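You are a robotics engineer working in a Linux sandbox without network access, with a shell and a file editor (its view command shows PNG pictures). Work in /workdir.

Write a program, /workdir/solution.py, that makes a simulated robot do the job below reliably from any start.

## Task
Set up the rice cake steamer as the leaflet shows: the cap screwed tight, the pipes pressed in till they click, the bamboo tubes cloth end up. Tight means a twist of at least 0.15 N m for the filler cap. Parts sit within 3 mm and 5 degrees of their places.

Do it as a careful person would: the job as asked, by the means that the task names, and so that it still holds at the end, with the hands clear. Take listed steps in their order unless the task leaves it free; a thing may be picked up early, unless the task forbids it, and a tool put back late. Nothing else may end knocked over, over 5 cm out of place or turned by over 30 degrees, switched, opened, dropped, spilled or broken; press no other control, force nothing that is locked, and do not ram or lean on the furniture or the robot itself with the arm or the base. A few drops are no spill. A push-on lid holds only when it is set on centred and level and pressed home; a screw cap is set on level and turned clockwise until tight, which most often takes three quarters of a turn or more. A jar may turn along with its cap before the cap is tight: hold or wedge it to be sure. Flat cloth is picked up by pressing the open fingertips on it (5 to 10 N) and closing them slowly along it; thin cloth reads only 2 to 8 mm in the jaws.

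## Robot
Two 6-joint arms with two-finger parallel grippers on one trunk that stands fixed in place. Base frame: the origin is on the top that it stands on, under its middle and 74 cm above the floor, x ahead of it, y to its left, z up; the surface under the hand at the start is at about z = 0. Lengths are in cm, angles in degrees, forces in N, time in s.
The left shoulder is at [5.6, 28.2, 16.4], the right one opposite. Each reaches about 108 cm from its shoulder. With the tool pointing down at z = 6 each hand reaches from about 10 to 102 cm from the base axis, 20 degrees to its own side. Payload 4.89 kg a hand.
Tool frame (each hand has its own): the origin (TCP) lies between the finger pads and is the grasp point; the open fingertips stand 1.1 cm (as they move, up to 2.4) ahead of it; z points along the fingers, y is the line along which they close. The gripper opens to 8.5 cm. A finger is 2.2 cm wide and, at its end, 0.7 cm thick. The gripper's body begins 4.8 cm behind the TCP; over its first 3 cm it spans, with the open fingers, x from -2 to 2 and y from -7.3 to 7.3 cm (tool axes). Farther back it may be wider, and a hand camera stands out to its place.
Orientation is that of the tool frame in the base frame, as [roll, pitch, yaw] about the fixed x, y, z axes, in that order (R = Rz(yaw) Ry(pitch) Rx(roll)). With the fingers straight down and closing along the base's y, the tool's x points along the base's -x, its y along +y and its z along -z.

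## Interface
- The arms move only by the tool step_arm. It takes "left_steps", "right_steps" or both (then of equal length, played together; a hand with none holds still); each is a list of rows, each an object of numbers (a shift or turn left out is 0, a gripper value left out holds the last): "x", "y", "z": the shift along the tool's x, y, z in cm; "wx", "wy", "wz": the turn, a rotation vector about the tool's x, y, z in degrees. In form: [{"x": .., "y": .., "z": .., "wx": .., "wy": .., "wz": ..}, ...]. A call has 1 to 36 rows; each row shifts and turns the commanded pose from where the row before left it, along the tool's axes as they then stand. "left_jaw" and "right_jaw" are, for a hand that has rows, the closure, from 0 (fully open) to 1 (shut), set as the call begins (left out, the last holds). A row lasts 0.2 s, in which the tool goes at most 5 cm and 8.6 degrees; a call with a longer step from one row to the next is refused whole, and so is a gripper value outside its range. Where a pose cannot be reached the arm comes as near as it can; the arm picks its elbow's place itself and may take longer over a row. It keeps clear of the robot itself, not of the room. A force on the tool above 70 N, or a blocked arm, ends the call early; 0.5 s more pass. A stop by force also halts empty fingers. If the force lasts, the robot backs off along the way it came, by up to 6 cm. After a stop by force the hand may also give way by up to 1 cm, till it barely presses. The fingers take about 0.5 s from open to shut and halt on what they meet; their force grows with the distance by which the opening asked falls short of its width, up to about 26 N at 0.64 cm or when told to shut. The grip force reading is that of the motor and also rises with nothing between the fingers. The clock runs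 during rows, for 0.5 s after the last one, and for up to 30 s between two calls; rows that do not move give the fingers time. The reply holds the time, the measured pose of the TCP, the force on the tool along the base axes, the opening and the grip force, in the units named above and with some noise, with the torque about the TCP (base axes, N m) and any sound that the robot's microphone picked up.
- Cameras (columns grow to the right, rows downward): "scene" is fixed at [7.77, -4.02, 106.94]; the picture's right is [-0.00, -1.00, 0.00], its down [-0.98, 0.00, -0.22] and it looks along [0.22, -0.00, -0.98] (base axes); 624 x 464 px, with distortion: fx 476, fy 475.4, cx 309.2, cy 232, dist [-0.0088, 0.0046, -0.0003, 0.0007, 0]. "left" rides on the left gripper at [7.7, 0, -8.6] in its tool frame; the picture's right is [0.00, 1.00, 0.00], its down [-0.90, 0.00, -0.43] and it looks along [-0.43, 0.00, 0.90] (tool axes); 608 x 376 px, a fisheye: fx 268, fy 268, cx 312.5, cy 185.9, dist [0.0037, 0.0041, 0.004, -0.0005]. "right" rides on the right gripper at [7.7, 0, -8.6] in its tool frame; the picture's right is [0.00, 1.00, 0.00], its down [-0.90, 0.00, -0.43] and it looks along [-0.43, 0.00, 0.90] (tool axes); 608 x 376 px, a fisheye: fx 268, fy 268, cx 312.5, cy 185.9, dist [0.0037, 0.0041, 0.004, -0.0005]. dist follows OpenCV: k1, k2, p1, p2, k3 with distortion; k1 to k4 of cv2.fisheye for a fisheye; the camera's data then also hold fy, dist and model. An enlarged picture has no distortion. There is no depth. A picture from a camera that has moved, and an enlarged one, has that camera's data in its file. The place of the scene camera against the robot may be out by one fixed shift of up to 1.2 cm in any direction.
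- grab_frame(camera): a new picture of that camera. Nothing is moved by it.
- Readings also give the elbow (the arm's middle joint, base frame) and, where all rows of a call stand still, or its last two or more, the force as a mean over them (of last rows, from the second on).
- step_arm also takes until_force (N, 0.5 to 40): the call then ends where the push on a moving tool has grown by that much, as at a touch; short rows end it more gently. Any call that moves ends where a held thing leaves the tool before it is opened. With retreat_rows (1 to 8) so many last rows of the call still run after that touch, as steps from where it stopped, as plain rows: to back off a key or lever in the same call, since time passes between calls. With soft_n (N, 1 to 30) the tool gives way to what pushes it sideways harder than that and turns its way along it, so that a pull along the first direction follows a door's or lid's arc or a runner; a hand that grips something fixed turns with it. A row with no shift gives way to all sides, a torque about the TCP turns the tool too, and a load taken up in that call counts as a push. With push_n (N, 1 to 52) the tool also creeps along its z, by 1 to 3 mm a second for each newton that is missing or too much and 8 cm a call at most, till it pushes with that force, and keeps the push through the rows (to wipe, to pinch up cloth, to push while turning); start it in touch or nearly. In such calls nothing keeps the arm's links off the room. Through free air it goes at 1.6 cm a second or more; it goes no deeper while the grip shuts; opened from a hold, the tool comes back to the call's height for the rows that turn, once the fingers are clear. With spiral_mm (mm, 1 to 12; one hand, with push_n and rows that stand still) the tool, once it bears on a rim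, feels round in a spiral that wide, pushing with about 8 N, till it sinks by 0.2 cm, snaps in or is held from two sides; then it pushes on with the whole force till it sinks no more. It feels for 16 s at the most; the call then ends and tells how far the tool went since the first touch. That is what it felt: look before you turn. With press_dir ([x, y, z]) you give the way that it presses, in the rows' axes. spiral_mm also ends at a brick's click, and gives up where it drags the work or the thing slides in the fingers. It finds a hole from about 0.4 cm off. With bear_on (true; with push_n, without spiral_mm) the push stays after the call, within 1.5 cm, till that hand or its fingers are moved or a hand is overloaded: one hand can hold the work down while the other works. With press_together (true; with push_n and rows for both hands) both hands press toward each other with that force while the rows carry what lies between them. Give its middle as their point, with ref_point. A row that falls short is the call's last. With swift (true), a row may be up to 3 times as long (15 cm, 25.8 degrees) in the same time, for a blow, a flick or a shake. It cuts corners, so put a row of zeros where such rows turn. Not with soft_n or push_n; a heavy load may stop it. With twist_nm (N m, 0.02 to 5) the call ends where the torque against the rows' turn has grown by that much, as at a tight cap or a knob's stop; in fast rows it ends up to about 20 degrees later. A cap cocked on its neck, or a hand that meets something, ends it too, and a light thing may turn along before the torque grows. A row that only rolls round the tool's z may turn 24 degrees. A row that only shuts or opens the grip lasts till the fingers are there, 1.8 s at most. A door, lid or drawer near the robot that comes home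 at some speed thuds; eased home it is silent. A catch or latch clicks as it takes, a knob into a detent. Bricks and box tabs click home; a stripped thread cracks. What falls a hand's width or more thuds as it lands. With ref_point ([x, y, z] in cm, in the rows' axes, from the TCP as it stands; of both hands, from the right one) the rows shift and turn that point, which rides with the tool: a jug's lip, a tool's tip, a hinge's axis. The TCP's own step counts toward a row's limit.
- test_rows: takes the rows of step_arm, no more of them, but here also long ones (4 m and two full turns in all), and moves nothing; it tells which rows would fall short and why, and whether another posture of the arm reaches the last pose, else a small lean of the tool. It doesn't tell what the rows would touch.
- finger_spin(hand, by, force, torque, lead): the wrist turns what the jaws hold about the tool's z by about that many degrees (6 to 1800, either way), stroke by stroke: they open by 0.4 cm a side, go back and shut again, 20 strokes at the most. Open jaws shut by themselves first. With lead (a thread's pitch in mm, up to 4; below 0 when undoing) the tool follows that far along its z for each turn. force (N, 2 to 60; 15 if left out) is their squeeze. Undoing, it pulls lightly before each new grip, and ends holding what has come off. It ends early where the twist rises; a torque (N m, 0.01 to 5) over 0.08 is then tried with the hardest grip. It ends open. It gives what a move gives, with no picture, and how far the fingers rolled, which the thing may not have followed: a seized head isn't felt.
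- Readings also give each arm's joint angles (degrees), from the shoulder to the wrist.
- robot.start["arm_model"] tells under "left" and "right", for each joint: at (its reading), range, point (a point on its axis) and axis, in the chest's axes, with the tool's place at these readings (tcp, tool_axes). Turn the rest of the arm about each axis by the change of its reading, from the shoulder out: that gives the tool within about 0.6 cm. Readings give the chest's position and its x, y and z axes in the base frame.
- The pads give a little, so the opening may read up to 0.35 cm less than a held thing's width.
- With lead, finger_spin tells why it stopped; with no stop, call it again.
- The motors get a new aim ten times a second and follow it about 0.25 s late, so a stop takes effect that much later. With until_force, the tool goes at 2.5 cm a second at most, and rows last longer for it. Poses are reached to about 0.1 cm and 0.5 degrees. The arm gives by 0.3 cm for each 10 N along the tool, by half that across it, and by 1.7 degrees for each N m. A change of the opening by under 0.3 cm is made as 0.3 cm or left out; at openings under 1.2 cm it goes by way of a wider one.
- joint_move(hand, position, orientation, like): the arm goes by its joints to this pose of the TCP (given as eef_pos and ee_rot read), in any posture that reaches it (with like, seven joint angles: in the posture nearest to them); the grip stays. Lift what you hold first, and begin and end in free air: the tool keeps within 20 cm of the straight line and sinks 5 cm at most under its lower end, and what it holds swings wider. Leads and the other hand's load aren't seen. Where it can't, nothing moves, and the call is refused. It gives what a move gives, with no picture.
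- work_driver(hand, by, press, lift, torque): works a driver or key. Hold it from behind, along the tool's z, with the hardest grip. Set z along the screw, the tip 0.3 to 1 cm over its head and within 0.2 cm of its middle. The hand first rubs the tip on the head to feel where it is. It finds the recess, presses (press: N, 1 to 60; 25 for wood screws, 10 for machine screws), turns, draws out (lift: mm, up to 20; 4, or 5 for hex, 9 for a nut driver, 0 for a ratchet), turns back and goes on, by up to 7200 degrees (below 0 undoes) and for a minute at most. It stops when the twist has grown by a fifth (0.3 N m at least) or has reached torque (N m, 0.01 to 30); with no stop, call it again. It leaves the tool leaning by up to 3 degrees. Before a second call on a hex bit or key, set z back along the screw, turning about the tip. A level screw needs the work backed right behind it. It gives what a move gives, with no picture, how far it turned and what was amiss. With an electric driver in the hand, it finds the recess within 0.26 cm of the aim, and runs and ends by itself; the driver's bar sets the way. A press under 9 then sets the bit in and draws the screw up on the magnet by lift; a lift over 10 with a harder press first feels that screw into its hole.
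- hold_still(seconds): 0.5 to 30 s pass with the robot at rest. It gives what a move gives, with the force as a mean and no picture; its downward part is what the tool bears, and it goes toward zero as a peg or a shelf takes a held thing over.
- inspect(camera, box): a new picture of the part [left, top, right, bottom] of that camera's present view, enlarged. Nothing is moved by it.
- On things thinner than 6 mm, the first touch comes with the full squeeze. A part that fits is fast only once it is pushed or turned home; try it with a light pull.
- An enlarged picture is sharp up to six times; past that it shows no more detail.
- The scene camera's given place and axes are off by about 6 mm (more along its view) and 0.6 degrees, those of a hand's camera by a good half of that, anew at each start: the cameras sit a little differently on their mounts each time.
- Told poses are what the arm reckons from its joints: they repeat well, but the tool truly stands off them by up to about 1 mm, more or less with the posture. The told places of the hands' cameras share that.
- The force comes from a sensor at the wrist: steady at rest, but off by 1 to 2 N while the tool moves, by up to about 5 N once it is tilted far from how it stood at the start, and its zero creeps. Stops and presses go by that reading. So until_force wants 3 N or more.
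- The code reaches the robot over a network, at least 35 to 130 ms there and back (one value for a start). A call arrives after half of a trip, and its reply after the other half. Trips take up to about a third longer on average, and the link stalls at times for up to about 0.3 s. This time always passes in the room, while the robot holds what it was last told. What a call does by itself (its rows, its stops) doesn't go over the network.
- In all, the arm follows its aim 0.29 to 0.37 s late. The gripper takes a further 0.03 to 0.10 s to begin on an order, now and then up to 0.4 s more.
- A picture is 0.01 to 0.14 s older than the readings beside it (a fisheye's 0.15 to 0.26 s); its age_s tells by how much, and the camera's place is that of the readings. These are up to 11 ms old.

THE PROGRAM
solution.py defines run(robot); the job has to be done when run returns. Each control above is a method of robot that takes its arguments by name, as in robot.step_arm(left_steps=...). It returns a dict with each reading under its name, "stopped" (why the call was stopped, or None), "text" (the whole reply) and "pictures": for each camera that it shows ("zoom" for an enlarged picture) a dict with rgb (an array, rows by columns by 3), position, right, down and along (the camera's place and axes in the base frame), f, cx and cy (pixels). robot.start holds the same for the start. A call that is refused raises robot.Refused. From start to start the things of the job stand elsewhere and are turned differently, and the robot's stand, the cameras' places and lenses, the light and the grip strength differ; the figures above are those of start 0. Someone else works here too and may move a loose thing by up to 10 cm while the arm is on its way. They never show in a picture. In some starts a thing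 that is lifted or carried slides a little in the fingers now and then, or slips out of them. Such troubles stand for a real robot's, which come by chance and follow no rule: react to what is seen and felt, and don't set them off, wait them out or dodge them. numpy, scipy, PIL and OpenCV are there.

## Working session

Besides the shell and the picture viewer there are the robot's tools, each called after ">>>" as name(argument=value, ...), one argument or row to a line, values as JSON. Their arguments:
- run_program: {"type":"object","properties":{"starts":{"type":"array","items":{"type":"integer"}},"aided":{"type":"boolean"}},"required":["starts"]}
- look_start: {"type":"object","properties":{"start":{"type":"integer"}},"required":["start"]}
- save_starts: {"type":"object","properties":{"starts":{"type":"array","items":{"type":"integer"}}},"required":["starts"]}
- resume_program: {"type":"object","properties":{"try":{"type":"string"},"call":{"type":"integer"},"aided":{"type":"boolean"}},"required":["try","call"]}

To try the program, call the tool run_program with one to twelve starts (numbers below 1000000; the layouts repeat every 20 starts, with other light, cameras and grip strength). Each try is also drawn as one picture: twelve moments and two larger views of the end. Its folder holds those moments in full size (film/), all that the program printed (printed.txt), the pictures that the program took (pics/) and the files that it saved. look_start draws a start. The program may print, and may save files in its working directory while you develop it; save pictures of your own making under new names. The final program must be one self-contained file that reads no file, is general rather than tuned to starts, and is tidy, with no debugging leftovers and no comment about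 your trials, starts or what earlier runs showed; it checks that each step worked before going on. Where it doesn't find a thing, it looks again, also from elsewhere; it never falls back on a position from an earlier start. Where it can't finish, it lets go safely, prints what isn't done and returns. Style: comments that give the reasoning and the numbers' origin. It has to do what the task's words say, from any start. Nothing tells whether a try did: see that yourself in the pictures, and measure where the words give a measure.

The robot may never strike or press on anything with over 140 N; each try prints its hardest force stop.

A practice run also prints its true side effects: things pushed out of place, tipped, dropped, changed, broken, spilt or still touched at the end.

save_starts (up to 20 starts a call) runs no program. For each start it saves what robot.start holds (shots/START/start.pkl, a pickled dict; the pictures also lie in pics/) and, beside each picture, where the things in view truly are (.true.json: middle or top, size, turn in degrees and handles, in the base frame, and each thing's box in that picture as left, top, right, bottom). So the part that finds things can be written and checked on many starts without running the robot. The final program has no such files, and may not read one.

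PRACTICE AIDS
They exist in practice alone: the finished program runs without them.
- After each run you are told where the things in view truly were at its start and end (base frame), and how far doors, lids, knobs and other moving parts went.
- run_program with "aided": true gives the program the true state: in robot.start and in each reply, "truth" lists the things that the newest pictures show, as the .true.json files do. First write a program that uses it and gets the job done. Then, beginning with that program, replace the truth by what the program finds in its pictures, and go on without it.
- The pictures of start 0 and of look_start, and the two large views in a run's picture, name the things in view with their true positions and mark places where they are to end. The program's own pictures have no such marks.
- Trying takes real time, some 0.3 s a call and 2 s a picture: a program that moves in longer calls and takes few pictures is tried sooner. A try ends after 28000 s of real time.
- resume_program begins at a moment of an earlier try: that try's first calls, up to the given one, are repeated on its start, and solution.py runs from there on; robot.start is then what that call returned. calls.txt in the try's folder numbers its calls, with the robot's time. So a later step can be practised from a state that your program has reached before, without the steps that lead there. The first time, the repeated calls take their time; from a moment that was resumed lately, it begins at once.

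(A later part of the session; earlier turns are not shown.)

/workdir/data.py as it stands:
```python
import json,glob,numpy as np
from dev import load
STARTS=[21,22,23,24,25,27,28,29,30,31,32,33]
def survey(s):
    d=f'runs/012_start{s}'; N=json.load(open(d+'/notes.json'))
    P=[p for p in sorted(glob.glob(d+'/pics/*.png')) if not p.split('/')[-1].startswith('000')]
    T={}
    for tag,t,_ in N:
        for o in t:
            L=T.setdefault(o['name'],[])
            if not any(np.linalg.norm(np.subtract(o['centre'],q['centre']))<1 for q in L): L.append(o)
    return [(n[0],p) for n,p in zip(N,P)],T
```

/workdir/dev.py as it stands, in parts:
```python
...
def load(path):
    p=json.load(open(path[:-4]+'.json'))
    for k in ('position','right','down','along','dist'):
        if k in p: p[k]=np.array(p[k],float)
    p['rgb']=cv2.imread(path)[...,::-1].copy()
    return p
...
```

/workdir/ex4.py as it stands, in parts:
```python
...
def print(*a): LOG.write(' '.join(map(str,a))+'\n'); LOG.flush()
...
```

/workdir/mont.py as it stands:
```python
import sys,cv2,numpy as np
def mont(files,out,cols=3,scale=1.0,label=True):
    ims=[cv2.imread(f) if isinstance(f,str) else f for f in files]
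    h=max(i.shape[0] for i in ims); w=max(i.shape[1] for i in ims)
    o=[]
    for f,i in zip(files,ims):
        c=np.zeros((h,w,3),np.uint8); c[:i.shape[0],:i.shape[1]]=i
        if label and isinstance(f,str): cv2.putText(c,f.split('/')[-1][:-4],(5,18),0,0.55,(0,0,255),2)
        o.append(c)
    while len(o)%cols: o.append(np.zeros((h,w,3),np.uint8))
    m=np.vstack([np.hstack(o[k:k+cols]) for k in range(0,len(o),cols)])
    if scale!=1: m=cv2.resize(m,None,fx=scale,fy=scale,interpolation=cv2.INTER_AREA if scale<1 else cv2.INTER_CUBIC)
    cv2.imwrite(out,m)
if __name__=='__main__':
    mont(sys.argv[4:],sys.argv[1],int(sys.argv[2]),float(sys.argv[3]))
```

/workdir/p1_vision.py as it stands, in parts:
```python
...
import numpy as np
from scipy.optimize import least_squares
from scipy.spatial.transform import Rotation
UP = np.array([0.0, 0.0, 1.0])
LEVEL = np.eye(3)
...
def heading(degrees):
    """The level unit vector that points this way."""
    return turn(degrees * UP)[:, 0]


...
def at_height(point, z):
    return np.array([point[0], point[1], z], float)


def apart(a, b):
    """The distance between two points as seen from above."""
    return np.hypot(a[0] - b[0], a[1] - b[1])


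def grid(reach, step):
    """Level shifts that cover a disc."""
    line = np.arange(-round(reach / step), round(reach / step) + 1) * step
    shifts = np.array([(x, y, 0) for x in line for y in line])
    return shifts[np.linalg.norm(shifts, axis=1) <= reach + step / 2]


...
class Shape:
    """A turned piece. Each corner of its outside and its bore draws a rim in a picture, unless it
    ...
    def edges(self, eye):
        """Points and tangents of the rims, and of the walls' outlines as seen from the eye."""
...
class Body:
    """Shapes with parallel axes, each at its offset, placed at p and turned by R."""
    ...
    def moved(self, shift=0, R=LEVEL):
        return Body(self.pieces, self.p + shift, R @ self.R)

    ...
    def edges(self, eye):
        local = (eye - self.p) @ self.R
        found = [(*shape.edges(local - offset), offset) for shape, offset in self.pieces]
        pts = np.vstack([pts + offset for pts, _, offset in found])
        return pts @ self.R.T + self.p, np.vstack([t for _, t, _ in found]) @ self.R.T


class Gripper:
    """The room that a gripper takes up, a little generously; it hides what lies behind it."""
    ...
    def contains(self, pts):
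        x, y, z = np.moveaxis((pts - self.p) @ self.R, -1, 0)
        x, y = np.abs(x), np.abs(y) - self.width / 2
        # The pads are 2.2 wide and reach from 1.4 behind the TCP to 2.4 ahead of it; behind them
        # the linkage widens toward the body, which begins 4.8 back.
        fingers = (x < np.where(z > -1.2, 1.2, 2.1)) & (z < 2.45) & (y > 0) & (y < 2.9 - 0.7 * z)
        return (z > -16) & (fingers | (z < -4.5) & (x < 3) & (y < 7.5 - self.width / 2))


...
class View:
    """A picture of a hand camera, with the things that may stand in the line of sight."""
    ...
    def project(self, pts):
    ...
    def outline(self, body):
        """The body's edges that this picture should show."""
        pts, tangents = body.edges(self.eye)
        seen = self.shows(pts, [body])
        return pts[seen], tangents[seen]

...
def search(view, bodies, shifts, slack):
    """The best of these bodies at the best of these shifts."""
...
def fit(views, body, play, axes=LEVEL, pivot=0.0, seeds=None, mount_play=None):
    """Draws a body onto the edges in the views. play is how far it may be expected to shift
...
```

```bash
cd /workdir; cat > p2_kit.py <<'EOF'


# ---------------------------------------------------------------------------------------------
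# The kit, as measured from close pictures.

LID_Z, NECK_Z, SOCKET_Z, SOCKET_RING = 8.6, 10.9, 9.7, 6.0
LID = Shape([(9.0, 0), (9.0, 0.3), (9.15, 7.8), (8.73, LID_Z)], plain=[(9.0, 0), (9.0, 0.3)])
NECK = Shape([(1.59, LID_Z), (1.59, 10.8)], [(1.27, LID_Z), (1.27, 10.8)], plain=[(1.27, LID_Z)])
SOCKET = Shape([(1.1, LID_Z), (1.1, SOCKET_Z)], [(0.65, LID_Z), (0.72, SOCKET_Z)],
               plain=[(0.65, LID_Z)])
SOCKET_OFFSETS = [SOCKET_RING * heading(a) for a in (0, 120, 240)]
BOILER = [(LID, 0), (NECK, 0)] + [(SOCKET, offset) for offset in SOCKET_OFFSETS]
SIEVE_S = Shape([(1.2, 0), (1.2, 2.0), (1.5, 2.001), (1.5, 2.2), (0.6, 2.201), (0.6, 3.3), (0.5, 3.4)], plain=[(1.2, 2.0), (1.5, 2.001)])
CAP_S = Shape([(2.05, 0), (2.05, 2.75), (2.0, 3.3)])
PIPE_S = Shape([(0.6, 0), (0.6, 1.1), (1.45, 1.101), (1.45, 1.5), (0.85, 1.501), (0.85, 4.85), (0.6, 5.1)], marks=[(0.48, 5.1)], plain=[(0.6, 0), (0.6, 1.1)])
TUBE_S = Shape([(1.35, 0), (1.35, 5.6), (1.6, 5.9), (1.6, 10.6), (1.35, 10.8), (1.35, 12.0)], [(0.9, 0), (0.9, 12.0)], plain=[(0.9, 0), (1.35, 5.6)])
EOF
cat > dv.py <<'EOF'
import pickle,json,glob
from dev import load
from mont import mont
def draw(v,body,im=None,col=(0,255,0),k=1,every=1):
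    im=cv2.resize(v.rgb[...,::-1],None,fx=k,fy=k,interpolation=cv2.INTER_CUBIC) if im is None else im
    P,T=v.outline(body)
    for u in (v.project(P[::every])+0.5)*k-0.5: cv2.circle(im,(int(u[0]*8),int(u[1]*8)),7,col,-1,cv2.LINE_AA,3)
    return im
def crop(v,body,im,k=1,pad=15,size=400):
    P,T=body.edges(v.eye); uv=v.project(P)*k; c=(uv.min(0)+uv.max(0))/2; h=(uv.max(0)-uv.min(0)).max()/2+pad
    M=np.array([[size/2/h,0,size/2-c[0]*size/2/h],[0,size/2/h,size/2-c[1]*size/2/h]])
    return cv2.warpAffine(im,M,(size,size),flags=cv2.INTER_AREA)
def show(v,body,size=400,gain=1.0):
    P,T=body.edges(v.eye); uv=v.project(P); c=(uv.min(0)+uv.max(0))/2; h=(uv.max(0)-uv.min(0)).max()/2*1.12; s=size/2/h
    M=np.array([[s,0,size/2-c[0]*s],[0,s,size/2-c[1]*s]]); im=cv2.warpAffine(np.ascontiguousarray(v.rgb[...,::-1]),M,(size,size),flags=cv2.INTER_CUBIC)
    im=(255*(im/255.)**(1/gain)).astype(np.uint8)
    P,T=v.outline(body)
    if len(P):
      for u in v.project(P)*s+M[:,2]: cv2.circle(im,(int(u[0]*8),int(u[1]*8)),7,(0,255,0),-1,cv2.LINE_AA,3)
    cv2.putText(im,f'{body.score:.2f}',(5,18),0,0.6,(255,255,0),2)
    return im
def gripper_of(pic,width):
    A=np.array([pic['right'],pic['down'],pic['along']]); C=np.array([[0,1,0],[-0.9026,0,-0.4305],[-0.4305,0,0.9026]])
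    R=A.T@C; return Gripper(pic['position']-R@[7.7,0,-8.6],R,width)
np.set_printoptions(precision=3,suppress=True,linewidth=200)
EOF
cat > geo3.py <<'EOF'
for f in ('p1_vision.py','p2_kit.py','dv.py'): exec(open(f).read())
vs=[View(load(f'runs/005_start0/pics/{k}_zoom.png'),np.zeros(6)) for k in ('022','026','030')]
b=Body(BOILER,[28.2,-9.5,0]); seeds=[]
for v in vs:
    q=search(v,[b.moved(z*UP) for z in (-1,-.5,0,.5,1)],grid(1.2,0.15),0.1); seeds.append(fit([v],q,[.5,.5,.5,.5,.5,2],pivot=9)[0])
b,m=fit(vs,b,[1,1,0,0,0,5],seeds=seeds,mount_play=[.3,.3,.5,.4,.4,.4]); print(b.p,b.score,m); np.save('m0.npy',m)
ims=[]
for k,S,p,w in (('010',SIEVE_S,[27,20.8,.4],5.5),('031',CAP_S,[28.7,30.6,.4],5.5),('052',PIPE_S,[38.7,23.8,.5],5.5)):
    pic=load(f'runs/006_start0/pics/{k}_zoom.png'); g=gripper_of(pic,w); v=View(pic,m,[g]); p=at_height(g.p,p[2])
    q=search(v,[Body([(S,0)],p)],grid(0.5,0.1),0.1); q,_=fit([v],q,[.3,.3,.05,0,0,0]); print(g.p,q.p); ims.append(show(v,q,500,1.6))
pic=load('runs/005_start0/pics/035_zoom.png'); v=View(pic,np.zeros(6))
q=search(v,[Body([(TUBE_S,0)],[34,y,.4]) for y in(-29,-37.5,-46)],grid(1,0.1),0.1); q,_=fit([v],q,[.3,.3,.5,0,0,0]); print(q.p); ims.append(show(v,q,500))
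pic=load('runs/007_start0/pics/126_zoom.png'); g=gripper_of(pic,3.1); v=View(pic,np.zeros(6),[g])
q=search(v,[Body([(TUBE_S,0)],g.p+[0,0,-10.6+z]) for z in (-1,-.5,0,.5,1)],grid(0.6,0.1),0.1); q,_=fit([v],q,[.3,.3,.5,1,1,0],pivot=10); print(g.p,q.p); ims.append(show(v,q,500))
pic=load('runs/005_start0/pics/014_zoom.png'); v=View(pic,m)
q=search(v,[Body([(CAP_S,0)],[28.7,30.6,.4])],grid(0.5,0.1),0.1); q,_=fit([v],q,[.3,.3,.05,0,0,0]); print(q.p); ims.append(show(v,q,500))
mont(ims,'view/a.png',3)
EOF
python3 geo3.py
```

```text
[28.228 -9.397  0.   ] 0.5803023955529861 [ 0.066  0.02   0.017 -0.082 -0.221 -0.075]
[27.084 20.766  3.954] [26.952 20.829  0.503]
[28.821 30.593  2.96 ] [28.675 30.661  0.39 ]
[37.198 15.424  4.937] [37.358 15.503  0.494]
[ 33.943 -29.235   0.514]
[ 33.848 -10.982  25.313] [ 33.736 -11.323  14.818]
[28.696 30.668  0.377]
```

View /workdir/view/a.png

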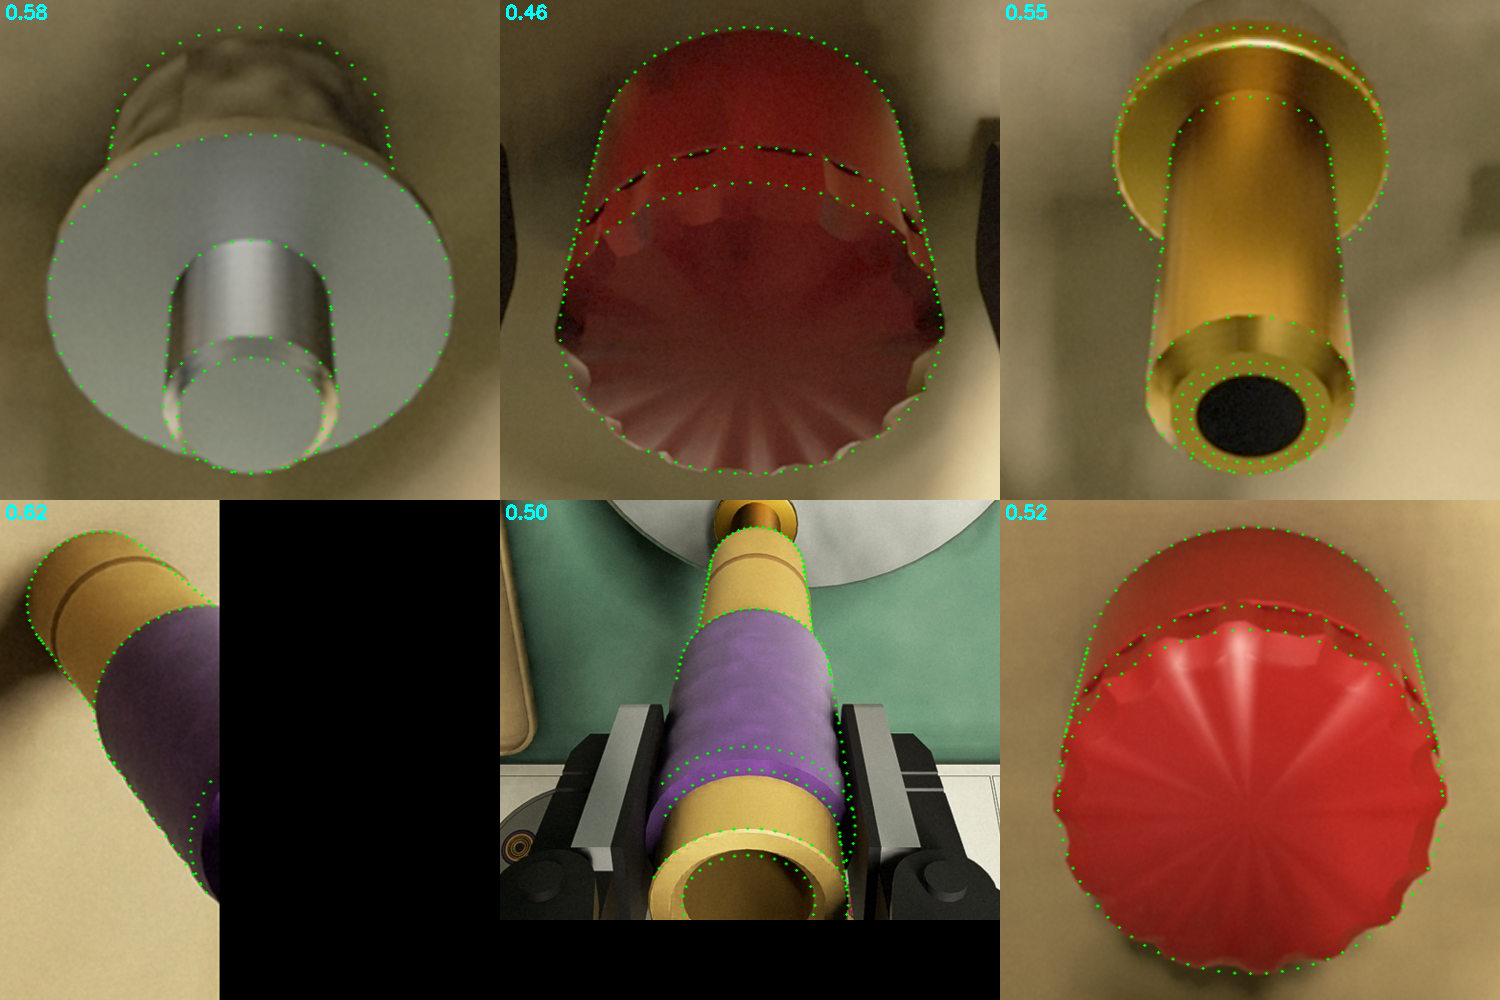

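```bash
cd /workdir; cut -c1-260 runs/011_start0/log.txt; tail -5 runs/011_start0/calls.txt | cut -c1-300; cat ex3.py | head -120
```

```text
stroke 240 [28.16, -9.39, 13.33] 40.1 F [-4.3, 1.4, 5.4] Mz 0.04 cap 12.1 20.0 boiler [28.2, -9.4] -90.0 rel 110.0 []
stroke 480 [28.3, -9.45, 12.84] 39.9 F [2.1, 1.6, 2.1] Mz 0.03 cap 11.9 141.0 boiler [28.2, -9.6] -90.0 rel 231.0 []
stroke 720 [28.16, -9.52, 12.77] 39.8 F [-0.9, -1.8, 4.0] Mz 0.0 cap 11.7 -99.0 boiler [28.2, -9.6] -90.0 rel 351.0 []
to seat 720 [28.21, -9.54, 12.8] 117.2 F [0.1, 0.3, 0.9] Mz -0.12 cap 11.6 98.0 boiler [28.2, -9.6] -90.0 rel 188.0 ['stopped in row 23 (left hand): the torque grew by the amount asked; the commanded pose is now the measured one']
fine 723 [28.21, -9.54, 12.8] 115.0 F [-2.2, 3.4, 12.4] Mz 0.12 cap 11.6 96.0 boiler [28.2, -9.6] -90.0 rel 186.0 []
fine 726 [28.21, -9.54, 12.79] 112.0 F [-2.2, 3.1, 12.3] Mz 0.16 cap 11.6 93.0 boiler [28.2, -9.6] -90.0 rel 183.0 []
fine 729 [28.21, -9.54, 12.79] 108.9 F [-2.3, 3.0, 12.4] Mz 0.2 cap 11.6 90.0 boiler [28.2, -9.6] -90.0 rel 180.0 []
fine 732 [28.21, -9.55, 12.77] 105.9 F [-2.0, 3.4, 12.4] Mz 0.18 cap 11.6 88.0 boiler [28.2, -9.6] -90.0 rel 178.0 []
fine 735 [28.23, -9.58, 12.75] 102.8 F [-2.5, 2.9, 12.1] Mz 0.12 cap 11.6 88.0 boiler [28.2, -9.6] -90.0 rel 178.0 []
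fine 738 [28.22, -9.58, 12.7] 100.0 F [-2.3, 0.1, 11.4] Mz 0.18 cap 11.6 87.0 boiler [28.2, -9.6] -90.0 rel 177.0 []
fine 741 [28.21, -9.57, 12.7] 96.8 F [-2.7, -0.9, 12.3] Mz 0.23 cap 11.6 84.0 boiler [28.2, -9.6] -90.0 rel 174.0 []
fine 744 [28.21, -9.57, 12.7] 94.1 F [-2.0, -0.7, 11.1] Mz 0.2 cap 11.6 82.0 boiler [28.2, -9.6] -90.0 rel 172.0 []
fine 747 [28.19, -9.59, 12.68] 91.3 F [-2.3, -0.7, 11.9] Mz 0.41 cap 11.6 80.0 boiler [28.2, -9.6] -90.0 rel 170.0 []
fine 750 [28.19, -9.6, 12.64] 88.6 F [-2.6, -0.4, 11.8] Mz 0.51 cap 11.6 80.0 boiler [28.2, -9.6] -90.0 rel 170.0 []
fine 753 [28.19, -9.59, 12.57] 85.2 F [-2.2, 2.3, 12.1] Mz 0.44 cap 11.6 80.0 boiler [28.2, -9.6] -90.0 rel 170.0 []
fine 756 [28.21, -9.63, 12.53] 82.3 F [-1.9, 2.8, 11.9] Mz 0.37 cap 11.6 80.0 boiler [28.2, -9.6] -90.0 rel 170.0 []
fine18 759 [28.17, -9.59, 12.35] 77.4 F [-2.6, 0.8, 19.0] Mz 0.16 cap 11.5 80.0 boiler [28.2, -9.6] -90.0 rel 170.0 []
fine18 762 [28.18, -9.62, 12.14] 72.6 F [-3.0, 4.1, 18.9] Mz 0.04 cap 11.5 80.0 boiler [28.2, -9.6] -90.0 rel 170.0 []
fine18 765 [28.19, -9.59, 11.98] 68.7 F [-2.0, 0.1, 16.7] Mz 0.36 cap 11.6 80.0 boiler [28.2, -9.6] -90.0 rel 170.0 []
p2 765 [28.19, -9.53, 11.96] 64.2 F [-0.1, 0.6, 0.8] Mz 0.32 cap 11.6 76.0 boiler [28.2, -9.5] -94.0 rel 170.0 []
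p2 765 [28.19, -9.52, 11.96] 59.8 F [-0.4, -0.2, 0.2] Mz 0.37 cap 11.6 72.0 boiler [28.2, -9.5] -98.0 rel 170.0 []
open 765 [28.19, -9.53, 11.96] 59.0 F [0.0, 0.3, -0.1] Mz 0.0 cap 11.6 72.0 boiler [28.2, -9.5] -98.0 rel 170.0 []
90 121.6 s grab_frame
91 123.5 s step_arm
92 123.5 s grab_frame
93 125.1 s step_arm
94 125.1 s grab_frame
def short(W,side,tag=''):
    r=W.r; extra=[l for l in r['text'].split('\n') if not l.startswith(('left_','right_','chest','t:','left joints','right joints'))]
    print(tag,r['t'],r[side+'_eef_pos'],r[side+'_ee_rot'],'F',r[side+'_ft_force'],'M',r[side+'_moment'],'w',r[side+'_width'],r[side+'_grasp_force'],'STOP' if r['stopped'] else '',r['stopped'] or '',extra, [k for k in r if k not in W.robot.start and 'allow' not in k])
def tr(W,*names):
    W.note(W.r); print('   T',[(t['name'],t['centre'],t['yaw'],t['tilt'],t['foot_top_z']) for t in W.truth if t['name'] in names])
def run(robot):
    W=World(robot); L,R=W.L,W.R
    b=W.things('tin boiler')[0]; B=np.array(b['centre']); C=np.array(W.things('filler cap')[0]['centre']); S=np.array(W.things('filler sieve')[0]['centre'])
    P=[np.array(t['centre']) for t in W.things('steam pipe')]; T=[np.array(t['centre']) for t in W.things('bamboo tube')]
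    socks=[B[:2]+6.0*np.array([np.cos(a),np.sin(a)]) for a in np.radians(b['yaw']+90+np.array([0,-120,120]))]
    D=down(0)
    R.go(R.pos+[0,0,5]); R.go([36,-35,36],D)
    X=S; L.go([X[0],X[1],12],D)
    for i in range(3): L.step([{}]); short(W,'left','zero')
    for i in range(4): L.go([X[0],X[1],12],D); short(W,'left','again')
    for i in range(4): L.step([{'x':0.05}]); short(W,'left','x.05')
    def pick(A,X,z,up):
        A.go([X[0],X[1],up],D,jaw=0.35); A.go([X[0],X[1],z],D,cm=2); short(W,A.side,'at'); A.jaw(0); short(W,A.side,'grip'); A.go([X[0],X[1],up],D,cm=2); short(W,A.side,'lift')
    pick(L,S,5.1,17)
    L.go([B[0],B[1],17],D); L.go([B[0],B[1],16.2],D); short(W,'left','over'); L.zoom(L.pos+[0,0,-3],3)
    L.step([{'z':0.4}]*7,until_force=5); short(W,'left','in'); L.zoom(L.pos+[0,0,-3],3); tr(W,'filler sieve','tin boiler')
    L.jaw(3); L.go([B[0],B[1],19],D); L.zoom([B[0],B[1],10],3); tr(W,'filler sieve','tin boiler')
    pick(L,C,3.3,19)
    L.go([B[0],B[1],19],D); L.go([B[0],B[1],16],D); short(W,'left','over'); L.zoom(L.pos+[0,0,-3],3)
    L.step([{'z':0.4}]*12,until_force=5); short(W,'left','in'); L.zoom(L.pos+[0,0,-3],3); tr(W,'filler cap','tin boiler')
    print(W.r["left joints allow a turn about the tool's z of"])
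    for i in range(6):
        L.step([{'wz':6}]*6,push_n=8,twist_nm=0.25); short(W,'left','turn'); L.frame(); tr(W,'filler cap','tin boiler')
        if W.r['stopped']: break
    for i in range(2):
        W.r=robot.finger_spin(hand='left',by=720,force=26,torque=0.25,lead=3); short(W,'left','spin'); L.frame(); tr(W,'filler cap','tin boiler')
    L.jaw(6); L.go([B[0],B[1],20]); L.go([B[0],B[1],20],D); L.zoom([B[0],B[1],10],2); tr(W,'filler cap','tin boiler','filler sieve')
    b=W.things('tin boiler')[0]; B=np.array(b['centre']); socks=[B[:2]+6.0*np.array([np.cos(a),np.sin(a)]) for a in np.radians(b['yaw']+90+np.array([0,-120,120]))]
    for X,s in zip(P,socks):
        pick(L,X,4.6,20)
        L.go([s[0],s[1],20],D); L.go([s[0],s[1],14.5],D); L.go([s[0],s[1],14.5],D); short(W,'left','over'); L.zoom(L.pos+[0,0,-3],3)
        L.step([{'z':0.3}]*8,until_force=5); short(W,'left','in'); L.frame(); tr(W,'steam pipe')
        L.step([{}]*6,push_n=30); short(W,'left','push'); L.frame(); tr(W,'steam pipe')
        L.jaw(4); L.go([s[0],s[1],21],D)
    L.go([36,25,30],D)
    for X,s in zip(T,socks):
        pick(R,X,11,28)
        R.go([s[0],s[1],28],D); R.go([s[0],s[1],25.2],D); R.go([s[0],s[1],25.2],D); short(W,'right','over'); R.zoom(R.pos+[0,0,-7],3)
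        R.step([{'z':0.4}]*14,until_force=5); short(W,'right','in'); R.frame(); tr(W,'bamboo tube')
        R.jaw(5); R.go([s[0],s[1],28],D)
    R.go([36,-30,32],D)
    robot.inspect(camera='scene',box=[270,180,390,290])
```

```bash
cd /workdir; python3 - <<'EOF'
s=open('p1_vision.py').read()
s=s.replace('''        fingers = (x < np.where(z > -1.2, 1.2, 2.1)) & (z < 2.45) & (y > 0) & (y < 2.9 - 0.7 * z)
''','''        fingers = (x < np.where(z > -1.2, 1.2, 2.1)) & (z < 2.45) & (y > 0) & (y < 2.2 - 0.45 * z)
''')
s=s.replace("from scipy.optimize","from scipy import ndimage\nfrom scipy.optimize")
open('p1_vision.py','w').write(s)
EOF
cat > p2_kit.py <<'EOF'


# ---------------------------------------------------------------------------------------------
# The kit, as measured from close pictures.

LID_Z, NECK_Z, SOCKET_Z, SOCKET_RING = 8.6, 10.9, 9.7, 6.0
LID = Shape([(9.0, 0), (9.0, 0.3), (9.15, 7.8), (8.73, LID_Z)], plain=[(9.0, 0), (9.0, 0.3)])
NECK = Shape([(1.59, LID_Z), (1.59, 10.8)], [(1.27, LID_Z), (1.27, 10.8)], plain=[(1.27, LID_Z)])
SOCKET = Shape([(1.1, LID_Z), (1.1, SOCKET_Z)], [(0.65, LID_Z), (0.72, SOCKET_Z)],
               plain=[(0.65, LID_Z)])
CENTRE = np.zeros(3)
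SOCKETS = [SOCKET_RING * heading(a) for a in (0, 120, 240)]
BARE_BOILER = [(LID, CENTRE), (NECK, CENTRE)] + [(SOCKET, offset) for offset in SOCKETS]
TRAY_Z = 0.4


class Kind:
    """A kind of part. Heights on the part count from its foot.
    hue: ranges of log(red/green) and log(blue/green) of its coloured stretch, which lies at mark;
    grip: the height of the TCP on it, and width: what the jaws then read;
    entry, seat: the z of its foot where it meets the boiler's side of the joint, and when home."""

    def __init__(self, name, shape, hue, mark, grip, width, entry, seat):
        self.name, self.shape, self.hue, self.mark = name, shape, np.array(hue), mark
        self.grip, self.width, self.entry, self.seat = grip, width, entry, seat

    def body(self, p, R=LEVEL):
        return Body([(self.shape, CENTRE)], p, R)

    def coloured(self, colours):
        hue = colours[..., [0, 2]] - colours[..., [1]]
        return ((hue > self.hue[:, 0]) & (hue < self.hue[:, 1])).all(-1)


SIEVE = Kind('sieve', Shape([(1.05, 0), (1.2, 0.3), (1.2, 1.99), (1.5, 2.0), (1.5, 2.2), (0.6, 2.201), (0.6, 3.3), (0.5, 3.4)],
                            plain=[(1.05, 0), (1.2, 1.99), (1.5, 2.0)]),
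             hue=[(-0.17, 0.2), (-0.22, 0.2)], mark=2.2, grip=4.7, width=1.2, entry=NECK_Z, seat=8.9)
CAP = Kind('cap', Shape([(2.05, 0), (2.05, 2.75), (1.97, 3.35)]),
           hue=[(0.45, 3), (-0.4, 0.4)], mark=2.8, grip=2.9, width=4.05, entry=12.3, seat=9.9)
PIPE = Kind('pipe', Shape([(0.6, 0), (0.6, 1.1), (1.43, 1.101), (1.43, 1.5), (0.85, 1.501), (0.85, 4.9), (0.66, 5.1)],
                          marks=[(0.49, 5.1)], plain=[(0.6, 0), (0.6, 1.1)]),
            hue=[(0.15, 0.9), (-3, -0.55)], mark=2.4, grip=4.1, width=1.7, entry=SOCKET_Z, seat=8.6)
TUBE = Kind('tube', Shape([(1.35, 0), (1.35, 5.7), (1.57, 5.9), (1.57, 10.8), (1.35, 11.0), (1.35, 11.95)],
                          [(0.92, 0), (0.92, 12.0)], plain=[(0.92, 0), (1.35, 5.7)]),
            hue=[(0.08, 1.2), (0.12, 1.5)], mark=9.0, grip=9.5, width=3.1, entry=13.7, seat=10.1)
KINDS = (SIEVE, CAP, PIPE, TUBE)


# ---------------------------------------------------------------------------------------------
# Finding things

TABLE = np.stack(np.meshgrid(np.arange(8, 60, 0.3), np.arange(-70, 70, 0.3), [2.5], indexing='ij'), -1)[:, :, 0]


def patches(view, kind):
    """Directions from the eye in which a patch of this kind's colour stands out from what is
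    round it, the most striking first."""
    colours = view.colours(TABLE)
    around = cv2.medianBlur((colours * 45).astype(np.uint8), 27) / 45
    change = colours - around
    shade = change.mean(-1)
    striking = np.linalg.norm(change - shade[..., None], axis=-1) + 0.15 * np.maximum(shade, 0)
    weight = ndimage.gaussian_filter(np.minimum(striking, 0.2) * kind.coloured(colours), 3)
    peaks = (weight == ndimage.maximum_filter(weight, 9)) & (weight > 0.015)
    return TABLE[peaks][np.argsort(-weight[peaks])] - view.eye


def guesses(view, kind):
    """Poses at which parts of this kind may stand, the likeliest first."""
    found = []
    for ray in patches(view, kind)[:40]:
        mark = view.eye + ray * (TRAY_Z + kind.mark - view.eye[2]) / ray[2]
        found.append(search(view, [kind.body(at_height(mark, TRAY_Z))], grid(1.6, 0.2), 0.15))
    found.sort(key=lambda body: -body.score)
    return [b for i, b in enumerate(found) if all(apart(b.p, a.p) > 2 for a in found[:i])]
EOF
cat > t_find.py <<'EOF'
for f in ('p1_vision.py','p2_kit.py','dv.py'): exec(open(f).read())
from data import *; import time
NAMES={'sieve':'filler sieve','cap':'filler cap','pipe':'steam pipe','tube':'bamboo tube'}
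M=pickle.load(open('mounts.pkl','rb'))
for s in STARTS:
    P,T=survey(s); P=dict(P); o=[]; t0=time.time()
    for k in KINDS:
        pic=load(P['R' if k is TUBE else 'L']); v=View(pic,np.zeros(6) if k is TUBE else M[s],[gripper_of(pic,8.5)])
        G=guesses(v,k); d=[min(apart(g.p,t['centre']) for t in T[NAMES[k.name]]) for g in G]
        o.append(k.name+' '+' '.join(f'{i}:{g.score:.2f}/{e:.1f}' for i,(g,e) in enumerate(zip(G,d)) if e<1.5)+' | '+' '.join([f'{g.score:.2f}@{g.p[0]:.0f},{g.p[1]:.0f}' for g,e in zip(G,d) if e>=1.5][:1]))
    print(s,'  '.join(o),round(time.time()-t0,1))
EOF
python3 t_find.py
```

```text
21 sieve 0:0.28/0.2 | 0.20@28,-5  cap 0:0.67/0.2 | 0.26@55,-29  pipe 0:0.46/0.2 1:0.46/0.2 2:0.43/0.2 | 0.29@31,-18  tube 0:0.59/0.7 1:0.54/0.7 2:0.46/0.4 | 0.16@54,-7 0.7
22 sieve 0:0.52/0.3 | 0.18@29,3  cap 0:0.56/0.3 |   pipe 0:0.44/0.2 1:0.43/0.2 2:0.39/0.3 | 0.28@35,-19  tube 0:0.47/0.3 1:0.44/0.3 2:0.42/0.3 |  0.7
23 sieve 0:0.27/0.2 | 0.21@15,18  cap 0:0.62/0.2 | 0.28@55,-26  pipe 0:0.44/0.0 1:0.41/0.2 2:0.37/0.1 | 0.33@33,-13  tube 0:0.55/0.8 1:0.52/0.7 2:0.44/0.6 | 0.15@53,-9 0.7
24 sieve 0:0.46/0.2 | 0.22@33,-56  cap 0:0.63/0.1 | 0.28@55,-24  pipe 0:0.49/0.1 1:0.46/0.2 2:0.44/0.1 | 0.26@29,-14  tube 0:0.55/0.2 1:0.54/0.3 2:0.49/0.7 | 0.14@53,-7 0.7
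25 sieve 0:0.46/0.4 | 0.26@39,-45  cap 0:0.58/0.3 |   pipe 0:0.44/0.3 1:0.43/0.2 2:0.40/0.3 | 0.28@37,-2  tube 0:0.48/0.3 1:0.46/0.2 2:0.44/0.4 | 0.10@22,-55 0.7
27 sieve 0:0.53/0.4 | 0.23@59,-15  cap 0:0.55/0.2 |   pipe 0:0.44/0.4 1:0.43/0.1 2:0.41/0.2 | 0.26@39,-3  tube 0:0.48/0.5 1:0.45/0.6 2:0.44/0.6 | 0.13@11,21 0.7
28 sieve 0:0.43/0.2 | 0.20@32,-0  cap 0:0.62/0.1 |   pipe 0:0.48/0.1 1:0.47/0.1 2:0.47/0.0 | 0.34@34,-13  tube 0:0.56/0.1 1:0.50/0.1 2:0.44/0.2 | 0.02@20,-60 0.7
29 sieve 0:0.34/0.3 | 0.22@15,19  cap 0:0.66/0.1 | 0.26@54,-29  pipe 0:0.46/0.2 1:0.42/0.2 2:0.42/0.2 | 0.27@32,-18  tube 0:0.57/0.2 1:0.54/0.2 2:0.53/0.2 | 0.15@54,-11 0.7
30 sieve 0:0.32/0.3 | 0.23@38,-21  cap 0:0.67/0.1 | 0.25@54,-30  pipe 0:0.46/0.2 1:0.43/0.3 2:0.43/0.2 | 0.24@30,-34  tube 0:0.54/0.7 1:0.54/0.5 2:0.53/0.6 | 0.16@55,-8 0.7
31 sieve 0:0.32/0.3 | 0.22@35,-54  cap 0:0.63/0.4 | 0.28@55,-24  pipe 0:0.48/0.2 1:0.42/0.2 2:0.42/0.1 | 0.26@32,-28  tube 0:0.59/0.6 1:0.53/0.6 2:0.48/0.5 | 0.13@53,-8 0.7
32 sieve 0:0.40/0.2 | 0.28@13,40  cap 0:0.63/0.2 | 0.28@55,-25  pipe 0:0.45/0.1 1:0.45/0.1 2:0.43/0.2 | 0.29@34,-14  tube 0:0.59/0.7 1:0.57/0.8 2:0.49/0.5 | 0.13@53,-7 0.7
33 sieve 0:0.25/0.3 | 0.23@15,18  cap 0:0.63/0.2 | 0.28@55,-24  pipe 0:0.43/0.2 1:0.42/0.1 2:0.42/0.1 | 0.31@31,-12  tube 0:0.55/0.8 1:0.53/0.7 2:0.44/0.8 | 0.14@53,-8 0.8
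```

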